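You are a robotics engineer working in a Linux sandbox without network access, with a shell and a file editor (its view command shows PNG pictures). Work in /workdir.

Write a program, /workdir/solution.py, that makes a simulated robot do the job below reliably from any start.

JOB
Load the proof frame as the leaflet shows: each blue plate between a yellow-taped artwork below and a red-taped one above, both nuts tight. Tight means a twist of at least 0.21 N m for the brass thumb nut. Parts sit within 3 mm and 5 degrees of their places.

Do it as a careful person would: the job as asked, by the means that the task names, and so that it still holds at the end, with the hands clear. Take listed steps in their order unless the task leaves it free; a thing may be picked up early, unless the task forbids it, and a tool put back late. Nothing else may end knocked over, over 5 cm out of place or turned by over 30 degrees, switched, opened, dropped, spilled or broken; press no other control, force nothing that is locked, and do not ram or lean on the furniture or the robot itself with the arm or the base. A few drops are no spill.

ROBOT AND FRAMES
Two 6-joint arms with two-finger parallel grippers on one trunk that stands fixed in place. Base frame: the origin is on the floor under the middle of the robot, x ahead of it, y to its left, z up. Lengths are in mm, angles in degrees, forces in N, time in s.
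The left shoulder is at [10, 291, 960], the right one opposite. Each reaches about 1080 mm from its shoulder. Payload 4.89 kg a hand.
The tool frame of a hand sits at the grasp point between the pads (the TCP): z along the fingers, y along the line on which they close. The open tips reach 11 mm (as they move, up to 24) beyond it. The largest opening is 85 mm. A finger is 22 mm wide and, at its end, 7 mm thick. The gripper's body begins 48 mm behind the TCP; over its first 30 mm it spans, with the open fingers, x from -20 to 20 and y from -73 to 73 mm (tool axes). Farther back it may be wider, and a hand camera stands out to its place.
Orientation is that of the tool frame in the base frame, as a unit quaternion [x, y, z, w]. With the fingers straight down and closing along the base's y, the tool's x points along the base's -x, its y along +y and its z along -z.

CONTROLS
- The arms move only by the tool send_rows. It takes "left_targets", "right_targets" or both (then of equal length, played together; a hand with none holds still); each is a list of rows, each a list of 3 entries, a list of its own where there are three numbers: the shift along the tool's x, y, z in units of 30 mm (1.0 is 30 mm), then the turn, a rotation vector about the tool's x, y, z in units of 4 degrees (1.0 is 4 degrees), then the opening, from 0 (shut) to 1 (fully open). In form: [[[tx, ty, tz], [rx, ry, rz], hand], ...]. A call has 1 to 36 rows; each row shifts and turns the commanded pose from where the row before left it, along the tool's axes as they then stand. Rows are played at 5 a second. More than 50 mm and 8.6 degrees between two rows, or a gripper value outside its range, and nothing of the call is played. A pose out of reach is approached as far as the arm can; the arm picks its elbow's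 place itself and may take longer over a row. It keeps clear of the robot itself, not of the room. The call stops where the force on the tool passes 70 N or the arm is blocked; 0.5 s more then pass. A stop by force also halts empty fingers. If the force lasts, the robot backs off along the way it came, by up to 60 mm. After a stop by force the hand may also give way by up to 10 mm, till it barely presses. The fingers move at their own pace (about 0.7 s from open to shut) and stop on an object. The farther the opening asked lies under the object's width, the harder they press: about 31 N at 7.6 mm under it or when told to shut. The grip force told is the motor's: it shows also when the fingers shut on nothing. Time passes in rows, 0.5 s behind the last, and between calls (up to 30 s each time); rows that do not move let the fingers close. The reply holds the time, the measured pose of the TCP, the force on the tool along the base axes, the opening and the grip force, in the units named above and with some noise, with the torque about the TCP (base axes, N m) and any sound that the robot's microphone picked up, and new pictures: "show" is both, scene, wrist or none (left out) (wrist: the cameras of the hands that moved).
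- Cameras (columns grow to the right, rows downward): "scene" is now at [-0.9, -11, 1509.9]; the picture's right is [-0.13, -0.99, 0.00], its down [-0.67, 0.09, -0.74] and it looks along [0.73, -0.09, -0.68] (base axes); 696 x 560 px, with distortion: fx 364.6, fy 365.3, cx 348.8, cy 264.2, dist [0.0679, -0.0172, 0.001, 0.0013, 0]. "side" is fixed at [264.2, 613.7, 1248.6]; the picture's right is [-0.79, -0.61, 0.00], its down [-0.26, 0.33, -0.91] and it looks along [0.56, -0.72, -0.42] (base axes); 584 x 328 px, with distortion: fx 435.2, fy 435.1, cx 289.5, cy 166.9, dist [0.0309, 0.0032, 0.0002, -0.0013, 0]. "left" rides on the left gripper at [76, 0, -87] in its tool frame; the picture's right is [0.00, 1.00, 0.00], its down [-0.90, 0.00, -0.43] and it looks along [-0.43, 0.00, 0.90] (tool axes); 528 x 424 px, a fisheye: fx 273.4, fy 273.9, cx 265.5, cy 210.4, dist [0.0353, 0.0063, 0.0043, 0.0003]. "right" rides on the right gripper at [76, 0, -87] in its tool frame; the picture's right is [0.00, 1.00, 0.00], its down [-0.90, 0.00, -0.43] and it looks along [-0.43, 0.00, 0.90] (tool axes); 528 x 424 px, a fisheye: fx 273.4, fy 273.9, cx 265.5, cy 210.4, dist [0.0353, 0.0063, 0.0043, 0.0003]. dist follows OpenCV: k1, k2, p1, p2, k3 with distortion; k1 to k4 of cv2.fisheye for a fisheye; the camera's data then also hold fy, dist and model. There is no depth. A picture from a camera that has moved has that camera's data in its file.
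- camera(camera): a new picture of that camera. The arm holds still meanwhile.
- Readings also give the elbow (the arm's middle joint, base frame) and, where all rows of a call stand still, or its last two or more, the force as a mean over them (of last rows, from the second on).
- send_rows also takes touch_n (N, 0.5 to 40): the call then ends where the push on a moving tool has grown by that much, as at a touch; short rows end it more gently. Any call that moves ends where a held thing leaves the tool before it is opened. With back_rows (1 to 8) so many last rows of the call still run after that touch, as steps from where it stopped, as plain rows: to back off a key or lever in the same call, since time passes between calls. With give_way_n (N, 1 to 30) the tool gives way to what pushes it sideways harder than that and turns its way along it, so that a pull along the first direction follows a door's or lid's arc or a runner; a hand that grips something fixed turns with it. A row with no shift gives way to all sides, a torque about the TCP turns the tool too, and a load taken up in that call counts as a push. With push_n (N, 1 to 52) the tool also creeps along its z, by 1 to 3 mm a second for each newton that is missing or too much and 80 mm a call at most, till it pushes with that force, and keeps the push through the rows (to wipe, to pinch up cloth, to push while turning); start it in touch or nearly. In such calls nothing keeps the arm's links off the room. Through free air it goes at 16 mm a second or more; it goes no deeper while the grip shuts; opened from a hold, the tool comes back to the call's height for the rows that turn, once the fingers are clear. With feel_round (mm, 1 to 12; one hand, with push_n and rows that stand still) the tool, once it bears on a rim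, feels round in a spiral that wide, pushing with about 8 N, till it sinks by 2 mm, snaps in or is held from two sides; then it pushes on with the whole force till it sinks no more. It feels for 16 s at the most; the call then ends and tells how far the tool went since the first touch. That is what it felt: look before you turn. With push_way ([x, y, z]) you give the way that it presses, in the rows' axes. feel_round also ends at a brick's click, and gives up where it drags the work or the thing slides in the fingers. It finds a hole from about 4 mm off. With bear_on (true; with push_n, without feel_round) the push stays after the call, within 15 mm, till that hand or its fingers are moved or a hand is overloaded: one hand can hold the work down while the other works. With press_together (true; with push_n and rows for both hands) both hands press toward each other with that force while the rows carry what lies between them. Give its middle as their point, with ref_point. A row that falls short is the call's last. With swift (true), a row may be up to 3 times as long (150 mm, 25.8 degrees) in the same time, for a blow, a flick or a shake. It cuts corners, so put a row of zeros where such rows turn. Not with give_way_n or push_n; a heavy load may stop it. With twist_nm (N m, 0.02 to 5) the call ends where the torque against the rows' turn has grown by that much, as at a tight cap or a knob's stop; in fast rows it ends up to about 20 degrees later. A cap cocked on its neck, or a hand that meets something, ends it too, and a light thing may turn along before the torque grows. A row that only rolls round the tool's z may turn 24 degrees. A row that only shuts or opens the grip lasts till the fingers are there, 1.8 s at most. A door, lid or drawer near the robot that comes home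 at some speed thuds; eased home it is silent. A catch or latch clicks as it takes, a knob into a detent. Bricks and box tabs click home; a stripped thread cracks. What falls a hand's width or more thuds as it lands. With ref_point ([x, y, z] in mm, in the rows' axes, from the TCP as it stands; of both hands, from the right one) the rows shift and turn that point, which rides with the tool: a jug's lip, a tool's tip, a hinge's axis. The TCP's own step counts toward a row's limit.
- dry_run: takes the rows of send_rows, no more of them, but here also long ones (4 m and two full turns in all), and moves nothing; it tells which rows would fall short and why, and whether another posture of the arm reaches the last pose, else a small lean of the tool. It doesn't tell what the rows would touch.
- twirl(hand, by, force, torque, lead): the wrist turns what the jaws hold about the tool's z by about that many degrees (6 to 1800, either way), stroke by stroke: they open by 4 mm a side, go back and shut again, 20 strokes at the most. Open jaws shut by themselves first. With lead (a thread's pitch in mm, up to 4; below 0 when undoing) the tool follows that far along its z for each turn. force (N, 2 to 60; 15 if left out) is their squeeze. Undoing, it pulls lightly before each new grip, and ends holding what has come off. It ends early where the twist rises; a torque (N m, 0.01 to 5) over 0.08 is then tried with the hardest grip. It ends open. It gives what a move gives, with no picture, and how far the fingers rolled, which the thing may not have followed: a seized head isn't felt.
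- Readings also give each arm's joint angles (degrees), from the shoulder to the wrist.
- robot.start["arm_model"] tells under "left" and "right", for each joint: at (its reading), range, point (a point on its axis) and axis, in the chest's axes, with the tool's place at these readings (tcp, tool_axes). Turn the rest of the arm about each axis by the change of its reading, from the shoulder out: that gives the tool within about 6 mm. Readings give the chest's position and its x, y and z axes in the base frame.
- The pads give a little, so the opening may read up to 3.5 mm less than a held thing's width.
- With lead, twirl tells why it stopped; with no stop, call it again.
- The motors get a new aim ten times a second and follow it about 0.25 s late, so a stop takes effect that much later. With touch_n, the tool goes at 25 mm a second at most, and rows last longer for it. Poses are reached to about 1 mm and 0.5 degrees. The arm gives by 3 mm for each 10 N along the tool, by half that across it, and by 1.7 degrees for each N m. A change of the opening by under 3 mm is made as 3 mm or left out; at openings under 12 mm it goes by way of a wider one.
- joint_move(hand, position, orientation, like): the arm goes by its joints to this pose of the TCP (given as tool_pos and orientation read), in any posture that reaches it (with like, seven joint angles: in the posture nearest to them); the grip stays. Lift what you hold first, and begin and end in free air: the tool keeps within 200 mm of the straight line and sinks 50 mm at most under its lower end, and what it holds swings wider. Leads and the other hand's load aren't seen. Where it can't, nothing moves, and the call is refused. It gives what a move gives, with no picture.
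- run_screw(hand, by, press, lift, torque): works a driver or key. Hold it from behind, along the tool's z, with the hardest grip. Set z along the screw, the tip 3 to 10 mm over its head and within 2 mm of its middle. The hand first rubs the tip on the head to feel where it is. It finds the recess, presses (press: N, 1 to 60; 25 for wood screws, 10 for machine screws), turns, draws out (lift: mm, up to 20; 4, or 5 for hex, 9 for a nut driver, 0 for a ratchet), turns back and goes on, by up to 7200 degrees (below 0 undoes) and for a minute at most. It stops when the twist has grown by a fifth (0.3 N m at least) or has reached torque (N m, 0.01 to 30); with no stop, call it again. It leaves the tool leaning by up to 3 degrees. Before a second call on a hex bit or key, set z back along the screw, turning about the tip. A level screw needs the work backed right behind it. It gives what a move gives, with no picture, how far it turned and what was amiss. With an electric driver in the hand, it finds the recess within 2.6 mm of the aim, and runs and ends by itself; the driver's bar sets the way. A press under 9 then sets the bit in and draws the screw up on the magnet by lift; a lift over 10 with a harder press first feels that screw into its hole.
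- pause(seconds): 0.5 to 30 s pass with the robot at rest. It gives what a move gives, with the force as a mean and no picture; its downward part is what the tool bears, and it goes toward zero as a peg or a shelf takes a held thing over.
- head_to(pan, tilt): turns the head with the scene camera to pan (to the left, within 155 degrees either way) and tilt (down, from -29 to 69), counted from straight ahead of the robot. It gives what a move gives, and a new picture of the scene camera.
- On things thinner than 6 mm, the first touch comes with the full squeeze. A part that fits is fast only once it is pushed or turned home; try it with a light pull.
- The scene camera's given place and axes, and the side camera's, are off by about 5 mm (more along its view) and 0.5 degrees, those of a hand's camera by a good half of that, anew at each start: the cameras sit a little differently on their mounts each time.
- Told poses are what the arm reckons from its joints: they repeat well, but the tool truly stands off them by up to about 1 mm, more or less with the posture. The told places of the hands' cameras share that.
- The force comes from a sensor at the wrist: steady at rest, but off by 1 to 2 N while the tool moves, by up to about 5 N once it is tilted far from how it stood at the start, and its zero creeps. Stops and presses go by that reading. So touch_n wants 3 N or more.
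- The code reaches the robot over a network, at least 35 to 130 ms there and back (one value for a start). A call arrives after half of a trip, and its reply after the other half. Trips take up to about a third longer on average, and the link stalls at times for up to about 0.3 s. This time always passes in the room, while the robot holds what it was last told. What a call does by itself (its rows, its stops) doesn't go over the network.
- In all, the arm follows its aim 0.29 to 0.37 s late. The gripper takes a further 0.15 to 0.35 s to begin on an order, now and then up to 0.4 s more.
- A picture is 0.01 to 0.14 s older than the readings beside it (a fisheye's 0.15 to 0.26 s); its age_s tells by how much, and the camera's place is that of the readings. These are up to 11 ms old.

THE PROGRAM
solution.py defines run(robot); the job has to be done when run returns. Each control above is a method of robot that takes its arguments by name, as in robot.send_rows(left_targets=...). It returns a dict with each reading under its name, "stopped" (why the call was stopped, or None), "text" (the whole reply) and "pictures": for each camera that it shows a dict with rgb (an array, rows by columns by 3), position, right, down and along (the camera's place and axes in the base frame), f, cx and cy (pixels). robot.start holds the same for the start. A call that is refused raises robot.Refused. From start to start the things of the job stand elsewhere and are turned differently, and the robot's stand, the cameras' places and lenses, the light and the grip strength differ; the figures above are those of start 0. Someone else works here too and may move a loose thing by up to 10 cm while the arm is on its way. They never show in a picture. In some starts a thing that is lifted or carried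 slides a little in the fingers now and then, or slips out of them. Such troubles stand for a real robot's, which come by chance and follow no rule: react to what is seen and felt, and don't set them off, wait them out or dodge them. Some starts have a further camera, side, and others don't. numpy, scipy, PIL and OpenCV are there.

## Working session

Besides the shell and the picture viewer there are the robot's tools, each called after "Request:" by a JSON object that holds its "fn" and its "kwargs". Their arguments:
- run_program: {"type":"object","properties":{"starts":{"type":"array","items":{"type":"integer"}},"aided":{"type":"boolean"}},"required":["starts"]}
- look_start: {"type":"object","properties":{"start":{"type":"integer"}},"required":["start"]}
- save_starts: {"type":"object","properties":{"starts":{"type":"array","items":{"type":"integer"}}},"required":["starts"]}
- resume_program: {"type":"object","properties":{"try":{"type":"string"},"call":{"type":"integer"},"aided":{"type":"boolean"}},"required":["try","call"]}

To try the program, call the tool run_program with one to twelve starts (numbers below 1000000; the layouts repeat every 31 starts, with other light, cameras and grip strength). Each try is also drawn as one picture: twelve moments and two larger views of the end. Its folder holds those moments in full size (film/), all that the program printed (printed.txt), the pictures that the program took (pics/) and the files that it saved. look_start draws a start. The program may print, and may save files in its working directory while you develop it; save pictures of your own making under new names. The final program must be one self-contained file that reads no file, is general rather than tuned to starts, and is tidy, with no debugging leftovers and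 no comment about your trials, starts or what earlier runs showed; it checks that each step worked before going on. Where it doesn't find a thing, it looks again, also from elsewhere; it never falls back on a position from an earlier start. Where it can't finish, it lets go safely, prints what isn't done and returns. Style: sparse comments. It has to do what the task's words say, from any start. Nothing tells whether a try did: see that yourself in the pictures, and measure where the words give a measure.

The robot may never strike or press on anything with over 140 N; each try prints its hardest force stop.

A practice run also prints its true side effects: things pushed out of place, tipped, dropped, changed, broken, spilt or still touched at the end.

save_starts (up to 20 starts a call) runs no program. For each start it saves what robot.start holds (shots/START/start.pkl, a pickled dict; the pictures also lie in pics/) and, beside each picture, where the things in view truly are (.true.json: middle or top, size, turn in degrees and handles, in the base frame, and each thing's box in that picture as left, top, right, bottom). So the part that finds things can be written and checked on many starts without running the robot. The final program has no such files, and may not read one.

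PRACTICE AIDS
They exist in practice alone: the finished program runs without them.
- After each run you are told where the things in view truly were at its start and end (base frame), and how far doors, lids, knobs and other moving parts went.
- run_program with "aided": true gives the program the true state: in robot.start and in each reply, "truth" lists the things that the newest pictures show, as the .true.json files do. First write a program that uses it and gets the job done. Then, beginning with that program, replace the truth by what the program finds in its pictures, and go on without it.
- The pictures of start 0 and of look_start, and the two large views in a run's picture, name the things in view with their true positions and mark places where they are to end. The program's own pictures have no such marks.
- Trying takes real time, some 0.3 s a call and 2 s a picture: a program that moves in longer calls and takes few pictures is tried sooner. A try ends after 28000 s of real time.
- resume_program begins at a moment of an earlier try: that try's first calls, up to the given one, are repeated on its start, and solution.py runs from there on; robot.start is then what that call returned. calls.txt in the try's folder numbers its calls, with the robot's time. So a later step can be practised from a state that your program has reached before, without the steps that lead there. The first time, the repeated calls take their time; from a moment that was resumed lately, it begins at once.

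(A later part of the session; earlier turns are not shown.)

```bash
cd /workdir && cat src/c_parts.py
```

```text
# ---------------------------------------------------------------- the parts

# A part's frame lies under its middle: x along its length, y toward its register holes.
PEDESTALS = (-95., 95.)
PIN_HOLES = (-156., -34., 34., 156.)
STUDS = (-182., 182.)
SOCKETS = (-67.5, -22.5, 22.5, 67.5)
HOLE_Y, FLOOR, DECK, STUD_TOP, RAIL_TOP = 16., 12.5, 29., 61., 14.
LAYERS = ('yellow', 'blue', 'red')
ARTWORKS = ('yellow', 'red')
SIZE = {'yellow': (140, 56, 3), 'blue': (140, 56, 1), 'red': (140, 56, 3), 'lid': (394, 56, 8),
        'pin': (8, 8, 34), 'meter': (31.5, 31.5, 21), 'nut': (28.5, 28.5, 15)}
ROUND = ('pin', 'meter', 'nut')
NAME = {'yellow': 'yellow-taped artwork', 'blue': 'blue plate', 'red': 'red-taped artwork', 'lid': 'lid',
        'pin': 'register pin', 'meter': 'light meter', 'nut': 'thumb nut'}

WARM = np.array([.55, 0, -.55])
GLASS = np.array([-.3, .5, .25])
DECKS = [np.vstack([rectangle(x - 70.1, x + 70.1, -24.1, 24.1, DECK, BRIGHT, 16)]
                   + [circle(x + side, HOLE_Y, DECK, 3.9, DARK, -18) for side in (-61, 61)]) for x in PEDESTALS]
RIM = np.vstack([rectangle(-204.9, 204.9, -47.9, 47.9, 11.9, DARK, 12, 5),
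                 rectangle(-203.9, 203.9, -47.4, 47.4, 1.9, DARK, -10, 5),
                 rectangle(-55.2, 55.2, -46.1, -31.8, 13.3, BRIGHT, step=2)])
TAPES = np.vstack([rectangle(x - 9.1, x + 9.1, -28.3, 9.1, 2.7, WARM) for x in (-61.1, 61.1)])
PRINT = np.vstack([circle(x, 0, 3, r, tone, span=(-135, 145))
                   for x in (-25.5, 25.5) for r, tone in ((21.9, DARK), (16.2, BRIGHT))])
OUTLINE = {
    'base': np.vstack(DECKS + [RIM]),
    'yellow': np.vstack([TAPES, PRINT]),
    'red': np.vstack([TAPES, PRINT]),
    'blue': np.vstack([rectangle(-70, 70, -28, 28, .8, -WARM)]
                      + [circle(x, HOLE_Y, .8, 4.25, WARM, count=20) for x in (-61, 61)]),
    'lid': np.vstack([rectangle(-196.8, 196.8, -28.1, 28.1, z, DARK, wall, 4) for z, wall in ((8, 8), (.3, -8))]
                     + [rectangle(-166.7, 166.7, -25, 25, z, GLASS, wall, 6) for z, wall in ((8, -8), (.3, 8))]
                     + [circle(x, 0, 8, 4.5, DARK, count=12) for x in STUDS]),
    'nut': np.vstack([circle(0, 0, 15, 14.05, WARM, 10, 36), circle(0, 0, 5.2, 14.05, WARM, -10, 36),
                      circle(0, 0, 15, 4.1, DARK, count=12)]),
    'meter': np.vstack([circle(0, 0, 20.2, 15.75, WARM, 20, 36), circle(0, 0, 1, 15.75, WARM, -20, 36),
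                        circle(0, 0, 21.2, 10.8, -WARM), circle(0, 0, 21.2, 5.1, BRIGHT, count=16)]),
    'holder': np.vstack([rectangle(-79.8, 79.8, -12.45, 12.45, 12.1, BRIGHT, 12)]
                        + [circle(x, 0, 12.1, 4.6, DARK, -22) for x in SOCKETS]),
    'rack': np.vstack([rectangle(-140, 140, y - 5.1, y + 5.1, z, DARK, wall, 4)
                       for y in (-40, 40) for z, wall in ((RAIL_TOP, 14), (.3, -14))]
                      + [line((x, -y, z), (x, y, z), DARK, wall, 2)
                         for x, y in ((132, -30), (138, 30)) for z, wall in ((6, 6), (.3, -6))]),
}

# Solid shapes, as boxes (x0, x1, y0, y1, z0, z1).
SOLID = {kind: [(-l / 2, l / 2, -w / 2, w / 2, 0, h)] for kind, (l, w, h) in SIZE.items()}
SOLID['base'] = ([(-205, 205, -48, 48, 0, 13), (-20, 20, -20, 20, 0, 21)]
                 + [(x - 70, x + 70, -24, 24, 0, DECK) for x in PEDESTALS]
                 + [(x - 12, x + 12, -20, 20, 0, 35) for x in STUDS] + [(x - 4, x + 4, -4, 4, 0, STUD_TOP) for x in STUDS])
SOLID['rack'] = [(-140, 140, y - 5, y + 5, 0, RAIL_TOP) for y in (-40, 40)] + [(131, 139, -35, 35, 0, 6)]
SOLID['stand'] = [(x - 5, x + 5, -42, 42, 0, RAIL_TOP) for x in (-130, 130)] + [(-125, 125, -5, 5, 0, 6)]
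SOLID['holder'] = [(-80, 80, -12.5, 12.5, 0, 12)]
SOLID['leaflet'] = [(-215, 215, 0, 330, -40, 0)]
LEAFLET_BEHIND_STAND = pose((0, 48, 0), turn([54, 0, 0]))


class Thing:
    def __init__(self, kind, T):
        self.kind, self.T = kind, T

    def blocks(self):
        return [apply(self.T, list(itertools.product(box[:2], box[2:4], box[4:]))) for box in SOLID[self.kind]]


def rolled(kind, roll):
    """The pose of a flat part that is turned about its length and rests at height 0."""
    _, width, height = SIZE[kind]
    R = turn([roll, 0, 0])
    return pose((0, 0, abs(R[2, 1]) * width / 2 + max(-R[2, 2], 0) * height), R)


def face_up(kind, T):
    return T @ rolled(kind, 180) if T[2, 2] < 0 else T


def hide(view, things, margin=2):
    return view.without([block for thing in things for block in thing.blocks()], margin)


# ---------------------------------------------------------------- finding parts

def search(view, outline, level, centre, extent, count=4, yaws=(0, 360), cell=2.):
    """The level poses around centre at which the outline matches best."""
    size = norm(outline[:, :2]).max()
    points = outline[::max(1, len(outline) // 150)]
    pad = int(size / cell) + 2
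    nx, ny = (int(e / cell) for e in np.broadcast_to(extent, 2))
    X, Y = np.meshgrid(centre[0] + cell * np.arange(-nx - pad, nx + pad + 1),
                       centre[1] + cell * np.arange(-ny - pad, ny + pad + 1))

    @functools.cache
    def plane(height):
        colour, seen = view.read(view.project(np.stack([X, Y, 0 * X + level + height], -1)))
        return colour, cv2.erode(seen.view(np.uint8), np.ones((3, 3))).astype(np.float32)

    @functools.cache
    def edges(height, tone, direction):
        colour, seen = plane(height)
        smooth = cv2.GaussianBlur(colour @ np.float32(tone), (0, 0), .8)
        gx, gy = (cv2.Sobel(smooth, -1, *d) / -8 for d in ((1, 0), (0, 1)))
        a = np.float32(direction * np.pi / 8)
        match = (np.maximum(gx * np.cos(a) + gy * np.sin(a), 0) / (np.hypot(gx, gy) + .03)) ** 2 * seen
        return cv2.blur(cv2.dilate(match, np.ones((3, 3))), (2, 2)) + match - .4 * seen

    best = np.full((2 * ny + 1, 2 * nx + 1), -1e3, np.float32)
    best_yaw = best.copy()
    for yaw in np.arange(*yaws, np.degrees(2 * cell / size)):
        R = turn([0, 0, yaw])
        score = np.zeros_like(best)
        for point, (i, j, _) in zip(points, (points[:, :3] @ R.T / cell).round().astype(int) + pad):
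            direction = round((math.degrees(math.atan2(point[4], point[3])) + yaw) / 22.5) % 16
            response = edges(6 * round(point[2] / 6), tuple(point[6:9]), direction)
            score += response[j:j + 2 * ny + 1, i:i + 2 * nx + 1]
        best_yaw[score > best] = yaw
        best = np.maximum(best, score)
    found = []
    for _ in range(count):
        j, i = np.unravel_index(best.argmax(), best.shape)
        if best[j, i] < -.1 * len(points):
            break
        found.append(flat(centre[0] + cell * (i - nx), centre[1] + cell * (j - ny), level, best_yaw[j, i]))
        cv2.circle(best, (int(i), int(j)), int(min(size, 25) / cell), -1e3, -1)
    return found


def outline_of(kind, T):
    """An artwork's print does not show from behind."""
    return TAPES if kind in ARTWORKS and T[2, 2] < 0 else OUTLINE[kind]


def colour_at(view, T, spots):
    """The median colour of those spots that are in view, or None."""
    colours, seen = view.colours(apply(T, spots))
    return np.median(colours[seen], axis=0) if seen.any() else None


def colour_fits(view, kind, T):
    """Tells yellow tape from red, brass from orange, and the lid with its dark ends from rails."""
    if kind == 'lid':
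        glass, *ends = (colour_at(view, T, [(x, y, 8) for x in xs for y in (-15, 0, 15)])
                        for xs in (range(-150, 151, 20), (-192, -172), (172, 192)))
        return glass is not None and all(end is None or end[1] < .8 * glass[1] for end in ends)
    if kind in ARTWORKS:
        colour = colour_at(view, T, [(x, y, 2.7) for x in (-67, -55, 55, 67) for y in (-24, -10, 5)])
    elif kind in ('nut', 'meter'):
        colour = colour_at(view, T, circle(0, 0, SIZE[kind][2], 13 if kind == 'meter' else 9, DARK)[:, :3])
    else:
        return True
    r, g, b = (0, 0, 0) if colour is None else colour
    return r - b > .08 and (g - b > .55 * (r - b)) == (kind in ('yellow', 'nut'))


def shows_back(view, kind, T):
    """Whether an artwork shows no print, and has its clear margin on this side of the tapes."""
    margin, middle, beyond = (view.colours(apply(T, [(x, y, 3) for x in range(-45, 46, 10)]))[0] for y in (19, -10, -38))
    printed = any(fit([view], T @ twin @ rolled(kind, 180), PRINT)[1] > .5 for twin in (flat(0, 0, 0, 180), pose((0, -19, 0))))
    return not printed and norm(margin - middle).sum() < norm(beyond - middle).sum()


def share_in_view(view, kind, T):
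    return view.colours(apply(T, OUTLINE[kind][:, :3]))[1].mean()


def refit(views, kind, T, reaches=(8, 4, 2)):
    """The pose of a part that is near T, and how well it fits (0 to 1)."""
    outline = outline_of(kind, T)
    free = (0, 1) if kind in ROUND else (0, 1, 5) if kind in ('base', 'holder') else range(6)
    T, share = fit(views, T, outline, free, reaches, least=.7 if outline is TAPES else .35)
    return T, share * (colour_fits(views[-1], kind, T) and (outline is not TAPES or shows_back(views[-1], kind, T)))


def find(view, kind, level, centre, extent, count=3, least=.6, cell=2., rests=((0, 0),)):
    """The parts of a kind that the picture shows around centre, best first.

    Each of the rests is a height above the level and a roll at which they may lie."""
    yaws = (0, 1) if kind in ROUND else (0, 360) if kind in ARTWORKS else (0, 180)
    starts = []
    for height, roll in rests:
        rest = rolled(kind, roll) if roll else np.eye(4)
        outline = outline_of(kind, rest)
        outline = np.hstack([apply(rest, outline[:, :3]), outline[:, 3:6] @ rest[:3, :3].T, outline[:, 6:]])
        starts += [T @ rest for T in search(view, outline, level + height, centre, extent, count, yaws, cell)]
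    if kind in ('base', 'blue'):
        starts += [T @ flat(0, 0, 0, 180) for T in starts]
    starts += [T @ flat(0, -19, 0, 180) for T in starts if outline_of(kind, T) is TAPES]
    found = []
    for T, share in sorted((refit([view], kind, T, (5, 3, 2)) for T in starts), key=lambda f: -f[1]):
        if share > least and all(apart(T, other) > 22 for other, _ in found):
            found.append((T, share))
    return found


def find_rack(view, level, centre, yaw):
    outline = OUTLINE['rack']
    clear = trace(view, flat(*centre[:2], level, yaw), outline)[3]
    fits = [fit([view], T @ pose((0, y, 0)), outline, reaches=(3, 2), least=.45)
            for T in search(view, outline[clear], level, centre, (90, 90), 3, (yaw - 6, yaw + 7), 1.5)
            for y in (-9, -4, 0, 4, 9)]
    return max(fits, key=lambda f: f[1], default=(None, 0))


def facing_its_holes(views, T):
    """The lid's pose, turned so that y points to its pin holes, where the glass's green tint is missing."""
    def redness(y):
        spots = [(x + dx, y + dy, 4) for x in PIN_HOLES[1:3] for dx in (-2, 0, 2) for dy in (-2, 0, 2)]
        total = 0.
        for view in views:
            (hole, seen), (glass, also) = (view.colours(apply(T, np.add(spots, (dx, 0, 0)))) for dx in (0, 14))
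            total += ((hole - glass)[seen & also] @ [1, -1, 0]).sum()
        return total

    return T if redness(HOLE_Y) >= redness(-HOLE_Y) else T @ flat(0, 0, 0, 180)
```

```bash
cd /workdir && cat src/c_round.py src/d_arm.py
```

```text
# ---------------------------------------------------------------- round parts in any attitude

# A contour is drawn about the part's axis, with the camera toward y, and has the brighter or warmer side on its left.
# Each row holds a corner (3), the weight of the stroke that ends there, and the range of the cosine between
# the axis and the way to the camera in which that stroke shows.

def stroke(corners, weight=1., shows=(-1, 1), step=6.):
    corners = np.array(corners, float)
    legs = [np.linspace(a, b, 2 + int(norm(b - a) / step))[1:] for a, b in zip(corners, corners[1:])]
    points = np.vstack([corners[0]] + legs)
    rows = np.hstack([points, np.tile([weight, *shows], (len(points), 1))])
    rows[0, 3] = 0
    return rows


def either_way(corners, weight=1.):
    """Steel may be darker or brighter than what is behind it."""
    return np.vstack([stroke(corners, weight), stroke(corners[::-1], weight)])


def arc(r, z, start, end):
    angles = np.radians(np.linspace(start, end, 3 + int(r * abs(end - start) / 300)))
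    return [(r * np.cos(a), r * np.sin(a), z) for a in angles]


def drum(r, z0, z1):
    return stroke(arc(r, z0, 0, 180) + arc(r, z1, 180, 360) + [(r, 0, z0)])


CONTOUR = {
    'pin': np.vstack([either_way(arc(3.8, .3, 0, 180), 2),
                      either_way([(-3.8, 0, 29)] + arc(1.7, 34, 180, 360) + [(3.8, 0, 29)], 2)]
                     + [either_way([(x, 0, z0), (x, 0, z1)], weight)
                        for x in (-3.8, 3.8) for z0, z1, weight in ((-9, -3.1, -1), (0, 29, 1), (34, 39.9, -1))]
                     + [stroke([(x, 0, 15 + 10 * x), (x, 0, 15 - 10 * x)], shows=(-.6, .6)) for x in (-1.3, 1.3)]),
    'nut': np.vstack([drum(14.1, 5.2, 15),
                      stroke([(6.2, 0, 4)] + arc(6.2, 0, 0, 180) + [(-6.2, 0, 4)], shows=(-.45, .45)),
                      stroke(arc(4.1, 15, 360, 0), 2, (.4, 1)), stroke(arc(4.1, 0, 360, 0), 2, (-1, -.4))]),
    'meter': np.vstack([drum(15.75, .5, 20.2), stroke(arc(10.8, 21.2, 360, 0), shows=(.3, 1))]),
}


def middle_of(thing):
    return apply(thing.T, (0, 0, SIZE[thing.kind][2] / 2))


def round_pose(kind, middle, axis):
    """The pose of a round part, with y level. It is set straight if it nearly stands or lies."""
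    heading, tilt = np.degrees([np.arctan2(axis[1], axis[0]), np.arccos(np.clip(axis[2], -1, 1))])
    if abs(wrap(4 * tilt)) < 4 * 6:
        tilt = 90 * round(tilt / 90)
    return pose(middle, turn([0, 0, heading]) @ turn([0, tilt, 0])) @ pose((0, 0, -SIZE[kind][2] / 2))


def edge_maps(view, kind):
    """For each of 16 directions, how well an edge of the part runs through each pixel."""
    image = cv2.GaussianBlur(view.rgb @ np.float32(BRIGHT if kind == 'pin' else WARM), (0, 0), .7)
    gx, gy = (cv2.Sobel(image, -1, *d) / 8 for d in ((1, 0), (0, 1)))
    size = np.hypot(gx, gy) + 1e-9
    v, u = np.indices(size.shape, np.float32)
    beside = [cv2.remap(size, u + s * gx / size, v + s * gy / size, cv2.INTER_LINEAR) for s in (-1, 1)]
    strength = (size >= np.maximum(*beside)) * size ** 2 / (size ** 2 + .012 ** 2)
    facing = [np.maximum(gx * math.sin(a) - gy * math.cos(a), 0) / size for a in np.arange(16) * np.pi / 8]
    return np.array([(2.5 * cv2.GaussianBlur(strength * f ** 8, (0, 0), 1) - .15) * view.mask for f in facing])


def agreement(view, maps, kind, guesses):
    """For each guess (the part's middle and axis): the length of contour that is on edges, and the whole length."""
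    rows = CONTOUR[kind]
    middles, axes = np.moveaxis(np.float32((guesses - [view.T[:3, 3], (0, 0, 0)]) @ view.T[:3, :3]), 1, 0)
    distance = norm(middles)[:, None]
    cosine = -(middles * axes).sum(1, keepdims=True) / distance
    sign = np.sign(cosine)
    y = -(middles / distance + cosine * axes) * sign + np.float32(1e-4)
    y /= norm(y)[:, None]
    corners = np.float32(rows[:, :3] - (0, 0, SIZE[kind][2] / 2))
    uv = view.pixels(middles[:, None] + corners @ np.stack([np.cross(y, axes), y, axes], 1))
    steps = np.diff(uv, axis=1) * sign[..., None]
    direction = np.rint(np.arctan2(steps[..., 1], steps[..., 0]) * (8 / np.pi)).astype(int) % 16
    weight = norm(steps) * distance / view.f[0] * rows[1:, 3] * ((cosine >= rows[1:, 4]) & (cosine <= rows[1:, 5]))
    match = maps[(direction, *view.cells((uv[:, 1:] + uv[:, :-1]) / 2))]
    return (weight * match).sum(1), np.maximum(weight, 0).sum(1)


def distinct(guesses, scores, count, gap):
    """The best guesses that differ from each other."""
    chosen, scores = [], scores.copy()
    while len(chosen) < count and np.isfinite(scores).any():
        chosen.append(guesses[scores.argmax()])
        scores[norm(guesses[:, 0] - chosen[-1][0]) + 10 * norm(guesses[:, 1] - chosen[-1][1]) < gap] = -np.inf
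    return np.array(chosen)


def locate(views, kind, guesses):
    """Improves the best of many guesses at a round part. Returns its pose and how well that fits."""
    sights = [(view, edge_maps(view, kind)) for view in views]

    def match(guesses):
        parts = np.array_split(guesses, 1 + len(guesses) // 5000)
        return sum(np.hstack([agreement(*sight, kind, part) for part in parts]) for sight in sights)

    guesses = distinct(guesses, match(guesses)[0], 20, 8)
    guesses = np.vstack([guesses, guesses[np.abs(guesses[:, 1, 2]) < .9] * [[1], [-1]]])
    random = np.random.default_rng(0)
    for spread in np.geomspace(2.5, .25, 12):
        steps = random.normal(size=(len(guesses), 150, 2, 3)) * [[spread], [spread / 18]]
        if kind == 'pin':
            # A pin's faint edges tell too little of its height, so it stays on what it rests on.
            steps[:, :, 0, 2], steps[:, :, 1] = 0, steps[:, :, 1, :1] * np.cross(UP, guesses[:, None, 1])
        steps[:, 0] = 0
        trials = guesses[:, None] + steps
        trials[:, :, 1] /= norm(trials[:, :, 1])[..., None]
        best = match(trials.reshape(-1, 2, 3))[0].reshape(len(guesses), -1).argmax(1)
        guesses = trials[np.arange(len(guesses)), best]
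    scores, lengths = match(guesses)
    best = scores.argmax()
    return round_pose(kind, *guesses[best]), scores[best] / lengths[best]


def tint(view, kind):
    """How much each pixel looks like brass, or like the orange meter."""
    r, g, b = np.moveaxis(cv2.GaussianBlur(view.rgb, (0, 0), 1), -1, 0)
    likeness = np.clip((r - b - .06) / .12, 0, 1) * ((g - b > .55 * (r - b)) == (kind == 'nut')) * view.mask
    return cv2.GaussianBlur(cv2.morphologyEx(likeness, cv2.MORPH_CLOSE, np.ones((21, 21))), (0, 0), 3)


def changes(before, after, level):
    """How much each pixel differs between two pictures from the same place, leaving out warm-coloured things."""
    bench = np.c_[after.T[:2, 3] + np.mgrid[0:201:50, -150:151:50].reshape(2, -1).T, np.full(35, level)]
    warp = cv2.findHomography(before.project(bench), after.project(bench))[0]
    pair = cv2.warpPerspective(before.rgb, warp, before.mask.shape[::-1], borderMode=cv2.BORDER_REPLICATE), after.rgb
    old, new = (np.log(cv2.GaussianBlur(rgb, (0, 0), .7) + .15) for rgb in pair)
    new -= cv2.medianBlur(np.clip((new - old) * 200 + 128, 0, 255).astype(np.uint8), 31) / np.float32(200) - .64
    cross = cv2.getStructuringElement(cv2.MORPH_CROSS, (3, 3))
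    excess = np.maximum(new - cv2.dilate(old, cross), cv2.erode(old, cross) - new).mean(2)
    warm = ndimage.binary_dilation(np.maximum(*(rgb @ WARM for rgb in pair)) > .1, iterations=7)
    return np.clip(excess / .15, 0, 1) * ~warm


def likeliest(sights, kind, guesses):
    """The guesses that best fill a patch in the images of several views."""
    _, width, height = SIZE[kind]
    inside = [(s * height, t * width) for s in np.linspace(-.42, .42, 7) for t in (-.3, 0, .3)]
    around = ([(s * height, t * (width / 2 + 7)) for s in (-.4, 0, .4) for t in (-1, 1)]
              + [(s * (height / 2 + 8), t * width) for s in (-1, 1) for t in (-.3, .3)])

    def mean(spots):
        total, count = 0, 0
        for view, image in sights:
            side = np.cross(guesses[:, 1], guesses[:, 0] - view.T[:3, 3]) + 1e-9
            axes = np.stack([guesses[:, 1], side / norm(side)[:, None]], 1)
            cells = view.cells(view.project(guesses[:, :1] + np.array(spots) @ axes))
            total, count = total + (image * view.mask)[cells].mean(1), count + view.mask[cells].mean(1)
        return total / np.maximum(count, 2)

    guesses = guesses[np.argsort(-mean([(0, 0)]))[:30000]]
    scores = mean(inside) - mean(around) + .05 * guesses[:, 1, 2].round()
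    return distinct(guesses, np.where(scores > .15, scores, -np.inf), 6, 35)


def is_filled(view, T):
    """Whether a pin stands in the dark hole whose mouth is at T."""
    hole, _ = view.colours(apply(T, np.vstack([circle(0, 0, 0, r, DARK, count=n)[:, :3] for r, n in ((1.2, 6), (2.8, 12))])))
    rim, _ = view.colours(apply(T, circle(0, 0, 0, 6.8, DARK)[:, :3]))
    return np.median(hole) > .45 * np.percentile(rim, 75)


# ---------------------------------------------------------------- arms

class Trouble(Exception):
    """A step went wrong and may be tried again."""


def leaning(lean):
    """The turn that tips the wrist toward the horizontal vector lean by its length in degrees."""
    return turn([-lean[1], lean[0], 0])


def hand_pose(p, yaw=0., lean=(0, 0)):
    """At yaw 0 the jaws close along y and the camera is on the robot's side."""
    return pose(p, leaning(lean) @ turn([0, 0, yaw]) @ DOWN)


def yaw_and_lean(T):
    back = -T[:3, 2]
    lean = back[:2] / (norm(back[:2]) + 1e-12) * np.degrees(np.arccos(np.clip(back[2], -1, 1)))
    return yaw_of(leaning(lean).T @ T[:3, :3] @ DOWN), lean


def wrist_of(T):
    return T[..., :3, 3] - 242 * T[..., :3, 2]


def spare_reach(hand, T, lift=0.):
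    """How much farther the elbow could stretch at these tool poses."""
    d = wrist_of(T) + lift * UP - SHOULDER[hand]
    heading = np.arctan2(d[..., 1], d[..., 0]) + SIDE[hand] * np.arcsin(134 / np.maximum(norm(d[..., :2]), 135))
    ahead = np.stack([np.cos(heading), np.sin(heading), 0 * heading], -1)
    link = np.cross(np.cross(UP, ahead), T[..., :3, 2])
    link *= (np.sign((link * ahead).sum(-1)) / norm(link))[..., None]
    d = d - 100 * link
    return 812 - np.hypot((d * ahead).sum(-1), d[..., 2])


def grip_width(kind, hold):
    """The width between the jaws, which may also take a round part by its ends and a flat one by its faces."""
    _, width, height = SIZE[kind]
    if kind in ROUND:
        return height if abs(hold[2, 1]) > .7 else width
    return np.abs(hold[1:3, 1]) @ (width, height)


def by_faces(kind, hold):
    return kind not in ROUND and abs(hold[2, 1]) > .7


class Arm:
    """One arm: its readings, its moves and what it holds."""

    def __init__(self, robot, hand):
        self.robot, self.hand = robot, hand
        self.update(robot.start)
        self.aim = self.T
        self.asked = min(self.opening, 85.)
        self.mount = inverse(self.T) @ camera_pose(robot.start['pictures'][hand])
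        self.level = BENCH
        self.held = None
        self.hold = None

    def update(self, reply):
        def reading(name):
            return reply.get(f'{self.hand}_{name}')

        self.T = pose(reading('tool_pos'), Rotation.from_quat(reading('orientation')).as_matrix())
        self.opening, self.moment = reading('opening'), np.array(reading('moment'), float)
        joints = reading('joint angles')
        self.roll = SIDE[self.hand] * (joints[6] - joints[0])
        self.stopped = reply.get('stopped')

    def command(self, name, **arguments):
        reply = getattr(self.robot, name)(**arguments)
        self.update(reply)
        self.aim = self.T
        return reply

    def play(self, poses, openings=None, **options):
        """Sends the poses as rows. True if they ran to their end."""
        steps = list(zip(poses, [self.asked] * len(poses) if openings is None else openings))
        for first in range(0, len(steps), 36):
            rows, aim = [], self.aim
            for T, self.asked in steps[first:first + 36]:
                step = inverse(aim) @ T
                rows.append([list(step[:3, 3] / 30), list(turn_vector(step[:3, :3]) / 4), self.asked / 85])
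                aim = T
            self.command('send_rows', **{self.hand + '_targets': rows}, **options)
            if self.stopped:
                return False
            if 'push_n' not in options:
                error = inverse(aim) @ self.T
                share = 1. if norm(error[:3, 3]) > 3 else .25
                self.aim = nudge(aim, share * np.r_[error[:3, 3], turn_vector(error[:3, :3])])
        return True

    def path(self, goals, step=40., angle=8.):
        """Poses through the goals that keep a held thing level and never roll the wrist through its back side."""
        upright = np.eye(4)
        if self.holds_flat():
            upright = pose(R=self.hold[:3, :3].T @ turn([0, 0, yaw_and_lean(self.hold)[0]]) @ DOWN)
        start = self.aim[:3, 3]
        yaw0, lean0 = yaw_and_lean(self.aim @ upright)
        yaw0 = self.roll + wrap(yaw0 - self.roll)
        poses = []
        for goal in goals:
            yaw1, lean1 = yaw_and_lean(goal @ upright)
            if abs(wrap(yaw1 - yaw0)) < 20:
                yaw1 = yaw0 + wrap(yaw1 - yaw0)
            shift = goal[:3, 3] - start
            n = int(max(norm(shift) / step, (abs(yaw1 - yaw0) + norm(lean1 - lean0)) / angle)) + 1
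            poses += [hand_pose(start + s * shift, yaw0 + s * (yaw1 - yaw0), lean0 + s * (lean1 - lean0)) @ upright.T
                      for s in np.arange(1, n + 1) / n]
            start, yaw0, lean0 = goal[:3, 3], yaw1, lean1
        return poses

    def move(self, *goals, step=40., rest=0, **options):
        """A move through free air."""
        if not self.play(self.path(goals, step) + [goals[-1]] * rest, **options):
            raise Trouble(f'the {self.hand} arm {self.stopped}')

    def feel(self, goal, force=4., step=3.):
        """A slow move that ends at a touch. True if it touched."""
        return not self.play(self.path([goal], step, 2.), touch_n=force)

    def grip(self, opening, rows=3):
        self.play([self.aim] * rows, [float(np.clip(opening, 0, 85))] * rows)

    def press(self, force, rows=6, **options):
        """Pushes straight down."""
        self.play([self.aim] * rows, push_n=force, push_way=list(-self.aim[2, :3]), **options)

    def look(self):
        picture = self.robot.camera(camera=self.hand)['pictures'][self.hand]
        return View(picture, self.T, self.mount, self.opening)

    def grips(self, width):
        return abs(self.opening - width) < 4.5

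    def keeps_hold(self):
        return bool(self.held) and self.grips(grip_width(self.held.kind, self.hold))

    def holds_flat(self):
        """Whether a flat part is held by its edges with its face up."""
        return bool(self.held) and self.held.kind not in ROUND and self.hold[2, 2] < -.3

    def carried(self):
        """The pose of the held thing."""
        return self.T @ inverse(self.hold)

    def points(self):
        """Points all over the hand and its load, in the tool frame."""
        if not self.held:
            return gripper_points(56)
        load = block_points(Thing(self.held.kind, inverse(self.hold)).blocks())
        return np.vstack([gripper_points(round(self.opening)), load])

    def lowest(self, T):
        return (self.points() @ T[2, :3]).min() + T[2, 3]
```

```bash
cd /workdir && cat src/e_plan.py
```

```text
# ---------------------------------------------------------------- choosing grasps

# For sheets and for the lid: where along their length they may be taken, and the tips' heights above their underside.
PLACES = (-58, -45, -30, -15, -7, 0, 7, 15, 30, 45, 58), (-8, 0, 8)
TIP_HEIGHTS = (-6, -3, -1, .6), (-4, -1, 3.5)
# For round parts: where along their axis they may be pinched, and where on the pads (sideways, and in from the tip).
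PINCHES = {'pin': (25, 17, 8), 'meter': (17, 10.5, 6), 'nut': (10, 7.5)}
PAD_SPOTS = [(0, 6), (0, 4), (0, 2.5)] + [(side * x, depth) for x, depth in ((4, 3.5), (8, 2.7), (9.3, 4)) for side in (-1, 1)]
LEANS = np.unique(np.outer((-1, 1), (0, 2, 4, 6, 9, 12, 16, 20, 25, 30, 35, 40, 45, 50, 55)))
MOST_LEAN = 62.
CLEAR_LIFT = 35.
MARGIN = 2
CAMERA = np.array(list(itertools.product((35, 100), (-22, 22), (-120, -72))), float)
Grasp = collections.namedtuple('Grasp', 'cost hand tool hold opening goal')


def block_points(blocks):
    """Points all over the blocks' faces."""
    points = []
    for corners in blocks:
        cube = corners.reshape(2, 2, 2, 3)
        counts = [int(norm(np.diff(cube, axis=axis)).max() / 8) + 2 for axis in range(3)]
        grid = np.einsum('ia,jb,kc,abcd->ijkd', *(np.linspace([1, 0], [0, 1], n) for n in counts), cube)
        skin = np.ones(counts, bool)
        skin[1:-1, 1:-1, 1:-1] = False
        points.append(grid[skin])
    return np.vstack(points)


@functools.cache
def gripper_points(opening):
    return block_points(gripper_blocks(opening) + [CAMERA])


@functools.cache
def extremes(opening):
    """The corners of the hand, as homogeneous points."""
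    return np.array([(*p, 1) for block in gripper_blocks(opening) + [CAMERA] for p in block])


def top_points(thing):
    """Points on the upper faces of a thing, the highest last."""
    points = []
    for x0, x1, y0, y1, _, z in SOLID[thing.kind]:
        slices = z if tilt_of(thing.T) < 1 else np.arange(0, z + .1, .7) if thing.kind in ROUND else (0, z)
        P = np.stack(np.meshgrid(np.arange(x0, x1 + .1, .7), np.arange(y0, y1 + .1, .7), slices), -1).reshape(-1, 3)
        P = apply(thing.T, P[norm(P[:, :2]) <= x1] if thing.kind in ROUND else P)
        points.append(P[np.argsort(P[:, 2])])
    return points


def underside(thing):
    return thing.blocks()[0][:, 2].min()


def covers(upper, thing):
    """Whether a flat part lies over a thing."""
    if upper is thing or upper.kind in ROUND:
        return False
    T = face_up(upper.kind, upper.T)
    P = apply(inverse(T), block_points(thing.blocks()))
    gaps = -P[:, 2:] / max(T[2, 2], .1)
    above = np.abs(P + gaps * T[2, :3])[:, :2] < np.divide(SIZE[upper.kind][:2], 2) + 1
    return (above & (gaps > 2)).all(1).any()


def gap_between(thing, other):
    return cdist(*(block_points(t.blocks())[:, :2] for t in (thing, other))).min()


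class Relief:
    """The heights of things on a millimetre grid, widened by a tight and by a roomy margin."""

    def __init__(self, things, level, front=0, margin=MARGIN):
        self.level, self.margin = level, margin
        top = np.zeros((1400, 1800), np.float32)
        top[int(max(front, 0)):] = level - 1.6
        for P in itertools.chain(*map(top_points, things)):
            cells = self.cells(P)
            top[cells] = np.maximum(top[cells], P[:, 2])
        self.tight, self.roomy = (cv2.dilate(top, cv2.getStructuringElement(cv2.MORPH_ELLIPSE, (2 * r + 1,) * 2))
                                  for r in (margin, 7))

    @staticmethod
    def cells(P):
        return tuple(np.clip(P[:, :2] + [.5, 1000.5], 0, [1399, 1799]).astype(int).T)

    def crowding(self, tool, opening, width):
        """The cost of having the hand here, with the jaws anywhere from width to opening."""
        P = apply(tool, np.vstack([gripper_points(round(opening)), gripper_points(round(width))]))
        cells = self.cells(P)
        if (P[:, 2] - self.tight[cells]).min() < self.margin - 1 or apply(tool, CAMERA)[:, 2].min() < self.level + 8:
            return np.inf
        return 15. * ((P[:, 2] - self.roomy[cells]).min() < 1)

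    def guesses(self, kind, centre, extent, step=2.):
        """Middles and axes of a round part for all the ways in which it might rest around centre."""
        _, width, height = SIZE[kind]
        ranges = (np.arange(c - e, c + e + .1, step) for c, e in zip(centre, np.broadcast_to(extent, 2)))
        places = np.stack(np.meshgrid(*ranges, 0), -1).reshape(-1, 3)

        def floor(offset):
            return np.maximum(self.tight[self.cells(places + offset)], self.level)

        def guess(z, axis):
            return np.stack([np.c_[places[:, :2], z], np.broadcast_to(axis, places.shape)], 1)

        guesses = [guess(floor(0) + height / 2, axis) for axis in [UP] + [-UP] * (kind != 'pin')]
        for yaw in range(0, 180, 10):
            axis = turn([0, 0, yaw])[0]
            low, high = (floor(s * height * axis) for s in (-.45, .45))
            pitch = np.arcsin(np.clip((high - low) / height, -1, 1))
            leaning = np.outer(np.cos(pitch), axis) + np.outer(np.sin(pitch), UP)
            guesses += [guess(floor(0) + width / 2, axis), guess((low + high + width) / 2, leaning)[np.abs(pitch) > .1]]
        return np.vstack(guesses)

    def lift_to_clear(self, P):
        return (np.maximum(self.roomy[self.cells(P)], self.level + RAIL_TOP) - P[:, 2]).max()

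    def bears(self, thing):
        """Whether the thing's place is free."""
        return all(self.roomy[self.cells(P)].max() < underside(thing) + 2 for P in top_points(thing))

    def leaves_free(self, thing):
        return self.tight[self.cells(block_points(thing.blocks()))].max() < self.level


def strain(hand, tools, wall, margin=3):
    """The cost of these tool poses for the arm, infinite where it can't take them."""
    spare = np.minimum(spare_reach(hand, tools), spare_reach(hand, tools, CLEAR_LIFT))
    roll = np.abs(np.degrees(np.arctan2(-tools[..., 1, 0], -tools[..., 0, 0])))
    lean = np.degrees(np.arccos(np.clip(-tools[..., 2, 2], -1, 1)))
    possible = ((spare > margin) & (wrist_of(tools)[..., 1] > wall) & (roll < 135)
                & (lean < MOST_LEAN) & (tools[..., 0, 2] > -.62))
    return np.where(possible, .04 * roll + .15 * np.maximum(20 - spare, 0) + 1.5 * np.maximum(lean - 50, 0), np.inf)


def combinations(*ranges):
    return (a.ravel().astype(float) for a in np.meshgrid(*ranges))


def poses(positions, rotations):
    T = np.tile(np.eye(4), (len(positions), 1, 1))
    T[:, :3, :3], T[:, :3, 3] = rotations, positions
    return T


def euler(axes, *angles):
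    return Rotation.from_euler(axes, np.stack(angles, -1), degrees=True).as_matrix()


def lean_cost(lean, R):
    """Leaning costs more with the camera on the low side."""
    return np.abs(lean) * np.where(R[:, 2, 0] < -.01, 1.3, 1)


def grasps(thing, level, front, margin=MARGIN):
    """Ways to take a thing: tool poses, the same in the thing's frame once gripped, openings and costs."""
    if thing.kind in ROUND:
        return round_grasps(thing, level)
    return [np.concatenate(parts) for parts in zip(edge_grasps(thing, level, front, margin), face_grasps(thing))]


def round_grasps(thing, level):
    kind, T = thing.kind, thing.T
    _, width, height = SIZE[kind]
    axis = T[:3, 2]
    heading = np.degrees(np.arctan2(axis[1], axis[0])) * (tilt_of(T) > 1)
    yaw, lean, spot, pinch, play = combinations(range(0, 360, 15), LEANS, range(len(PAD_SPOTS)), PINCHES[kind], (17, 9))
    x, depth = np.array(PAD_SPOTS)[spot.astype(int)].T
    R = euler('ZY', heading + yaw, lean) @ DOWN
    closing = R[:, :, 1]
    by_ends = (np.abs(closing @ axis) > .99) & (pinch == height / 2) & (abs(axis[2]) < .1)
    span = np.where(by_ends, height, width)
    middle = T[:3, 3] + np.outer(pinch, axis)
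    tools = poses(middle - R[:, :, 0] * x[:, None] - R[:, :, 2] * (tip_length(span) - depth)[:, None], R)

    # Closing jaws square the part up.
    z = np.where(by_ends[:, None], axis, axis - closing * (closing @ axis)[:, None]) + 1e-9 * UP
    z /= norm(z)[:, None]
    y = np.where(by_ends[:, None], T[:3, 1], closing)
    gripped = poses(middle - z * pinch[:, None], np.stack([np.cross(y, z), y, z], 2))

    corner = middle[:, 2] + depth * R[:, 2, 2] - 11 * np.abs(R[:, 2, 0]) - x * R[:, 2, 0]
    keep = (by_ends | (np.abs(closing @ axis) < .2) & (np.abs(x) < 9)) & (corner > level - .5)
    cost = (lean_cost(lean, R) + 2 * (6 - depth) + 1.2 * np.abs(x) + 6 * (play < 10) + 30 * by_ends
            + 2 * (pinch != PINCHES[kind][0]))
    return tools[keep], np.linalg.inv(gripped[keep]) @ tools[keep], (span + play)[keep], cost[keep]


def edge_grasps(thing, level, front, margin):
    kind, T = thing.kind, face_up(thing.kind, thing.T)
    _, width, height = SIZE[kind]
    roll = np.degrees(np.arctan2(T[2, 1], T[2, 2]))
    skews, places, plays = (-25, -12, 0, 12, 25), PLACES[kind == 'lid'], (14, 7)
    if kind == 'lid':
        skews, leans, askew, plays = (0,), np.arange(-33, 34, 3), 25, (14, 7, 4)
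    elif T[2, 3] < level + 2:
        skews, leans, askew = (0,), np.zeros(1), 10
    else:
        leans, askew = np.arange(-32, 33, 4), 10 if T[2, 3] - abs(T[2, 1]) * width / 2 < level + 3 else 20
    leans = leans[(np.abs(leans - roll) < askew) & (np.abs(leans - roll / 2) < abs(roll) / 2 + 10)]
    flip, skew, lean, along, side, depth, play = combinations((0, 180), skews, leans, places, LEANS[2:-2],
                                                              TIP_HEIGHTS[kind == 'lid'], plays)
    sense, mismatch = np.cos(np.radians(flip)), roll - lean
    R = euler('ZXY', yaw_of(T) + flip + skew, lean * sense, side) @ DOWN

    span = width * np.cos(np.radians(mismatch)) + height * np.abs(np.sin(np.radians(mismatch)))
    tip = tip_length(span)
    fingers = np.outer(span, (-.5, .5))
    corners = R[:, 2, 1:2] * fingers + (R[:, 2, 2] * tip - 11 * np.abs(R[:, 2, 0]))[:, None]
    middle = apply(T, np.stack([along, 0 * along, 0 * along + height / 2], 1))
    edges = middle[:, 2:] - T[2, 2] * height / 2 + T[2, 1] * np.outer(sense, (-.5, .5)) * width
    overhangs = middle[:, 0] + 40 * np.abs(R[:, 0, 1]) + 15 < front
    lowest = np.where(overhangs, 0, level) - corners.min(1) + 7 * np.abs(R[:, 2, 1])
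    z = np.maximum((edges + depth[:, None] - corners).min(1), lowest)
    overlap = (edges + T[2, 2] * height - corners - z[:, None]).min(1)

    # The strip of the pads that meets the thing is centred on its middle.
    across = np.linspace(-11, 11, 23)
    deep = ((middle[:, 2] - z)[:, None] - R[:, 2, :1] * across) / R[:, 2, 2:]
    meets = deep <= np.maximum(tip, deep.min(1))[:, None]
    x, d = ((meets * a).sum(1) / meets.sum(1) for a in (across, deep))
    tools = poses(middle - R[:, :, 0] * x[:, None] - R[:, :, 2] * d[:, None], R)
    tools[:, 2, 3] = z

    # Closing jaws square up a skewed sheet, and roll the thick lid parallel to themselves if it nearly is.
    yields = (kind == 'lid') * (np.abs(mismatch) < 10) * mismatch
    settle = Rotation.from_rotvec(np.outer(yields, T[:3, 0]) - np.outer(skew, UP), degrees=True).as_matrix()
    settled = poses(middle, settle) @ poses(tools[:, :3, 3] - middle, R)

    slant = np.radians(np.abs(skew))
    openings = span / np.cos(slant) + np.where(np.abs(side) < 15, 22, 9) * np.tan(slant) + play
    cost = (lean_cost(side, R) + 2 * np.abs(lean) + 2 * np.abs(mismatch) + .4 * np.abs(along) + 1.5 * np.abs(skew)
            + 2 * (depth - depth.min(initial=0)) + 40 * (depth > -2) * (kind != 'lid')
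            + 6 * (play < 10) + 20 * (play < 5) + 30 * np.maximum(2.5 - overlap, 0))
    # A skewed sheet must meet the pads' whole width, or it wedges under their tips.
    square = (skew == 0) | (overlap - 22 * np.abs(R[:, 2, 0]) > 1.8)
    # To topple over, a sheet has to hang from its upper end.
    hangs = (thing.T[2, 2] > 0) | (np.abs(side) < 35) | (along * sense * np.sign(side) >= 30)
    keep = (overlap > .8 + margin / 2) & square & hangs & (openings <= 85)
    return tools[keep], inverse(thing.T) @ settled[keep], openings[keep], cost[keep]


def face_grasps(thing):
    """Ways to stand a steeply leaning part up on its low edge and take it by its faces."""
    T, (_, width, height) = thing.T, SIZE[thing.kind]
    rise = abs(T[2, 1]) * width / 2
    depths = (20, 13, 7) if rise > 16 else ()
    flip, along, side, depth = combinations((0, 180), PLACES[thing.kind == 'lid'], LEANS[np.abs(LEANS) <= 20], depths)
    R = euler('ZY', yaw_of(T) + flip, side) @ DOWN
    opening = np.abs(T[2, 2:0:-1]) @ (width, height) + 9
    tips = middle_of(thing) + np.outer(along, T[:3, 0]) + np.outer(rise - depth, UP)
    tools = poses(tips - R[:, :, 2] * tip_length(opening), R)
    upright = np.eye(3) if rise <= 16 else euler('ZYX', yaw_of(T), -np.degrees(np.arcsin(T[2, 0])), 90 * np.sign(T[2, 1]))
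    stood = pose(middle_of(thing) + (width / 2 - rise) * UP, upright) @ pose((0, 0, -height / 2))
    return tools, inverse(stood) @ tools, opening + 0 * side, 80 + 2 * np.abs(side) + .4 * np.abs(along) - depth


def tipped(kind, holds, goal):
    """The tool poses, relative to the goal, from which a flat part settles there once it is let go.

    The jaws stay level if they can, with the part resting on a long edge. To turn over, it stands on its end."""
    flip = inverse(goal) @ face_up(kind, goal)
    holds = flip @ holds
    x, y, z = holds[:, :3, 2].T
    roll = np.clip(np.degrees(np.arctan2(y, -z)), -65, 65)
    angles = np.where(z[:, None] > .3, np.outer(np.sign(x), (0, 80, 0)), np.outer(roll, (-1, 0, 0)))
    pivots = np.cross(np.sign(angles), UP) * SIZE[kind] / 2
    return flip @ poses(pivots, Rotation.from_rotvec(angles, degrees=True).as_matrix()) @ poses(-pivots, np.eye(3)) @ holds


# ---------------------------------------------------------------- sliding sheets over the bench

# Where a sheet may be pushed: poses on its edges, with x pointing inward.
PUSH_POINTS = [flat(0, 0, 0, half) @ point for half in (0, 180)
               for point in [flat(x, 28, 0, -90) for x in (-58, -30, 0, 30, 58)] + [flat(70, y, 0, 180) for y in (-18, 0, 18)]]
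Push = collections.namedtuple('Push', 'hand tools goal lift')


def give(T, point, obstacles, step=5., radius=50.):
    """The least motion by which a sheet yields to a step of the finger without entering an obstacle, or None."""
    P = apply(inverse(T), obstacles)[:, :2]
    gaps = np.abs(P) - (70, 28)
    gap = gaps.max(1)
    near = (gap > -3) & (gap < 8)
    normals = np.vstack([(-np.sign(P) * (gaps == gap[:, None]))[near], point[:2, 0]])
    P = np.vstack([P[near], point[:2, 3]])
    arms = (P[:, 0] * normals[:, 1] - P[:, 1] * normals[:, 0]) / radius
    E = np.vstack([normals.T, arms, np.r_[np.minimum(-gap[near], 0), step] / step])
    rest = E @ nnls(E, np.array([0, 0, 0, 1.]))[0] - (0, 0, 0, 1)
    if rest[3] > -.25:
        return None
    x, y, spin = -rest[:3] / rest[3] * step
    return T @ flat(x, y, 0, np.degrees(spin / radius))


def slides(T, obstacles):
    """The ways in which one push can slide a sheet: the point pushed and the sheet's poses."""
    obstacles = obstacles[norm(obstacles - T[:3, 3]) < 160]
    for point in PUSH_POINTS:
        way = [T]
        while len(way) < 15 and abs(wrap(yaw_of(way[-1]) - yaw_of(T))) < 40:
            way.append(give(way[-1], point, obstacles))
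            if way[-1] is None:
                break
            if len(way) % 3 == 0:
                yield point, list(way)


@functools.cache
def pushers(lift):
    """Poses of the shut fingers at a point that they push. On the bench they lean, so that their sharp edge leads."""
    tools = []
    for lean, swing, flip in itertools.product((4, 22) if lift else (22, 30, 38), (0, -20, 20, -40, 40), (0, 180)):
        tool = hand_pose((0, 0, 0), swing + flip, lean * turn([0, 0, swing])[:2, 0])
        edge = apply(tool, (11 * np.sign(-tool[2, 0]), 0, tip_length(0)))
        tools.append(shifted(tool, -edge - (1 + 7 * abs(np.sin(np.radians(swing))), 0, -lift)))
    return np.array(tools)
```

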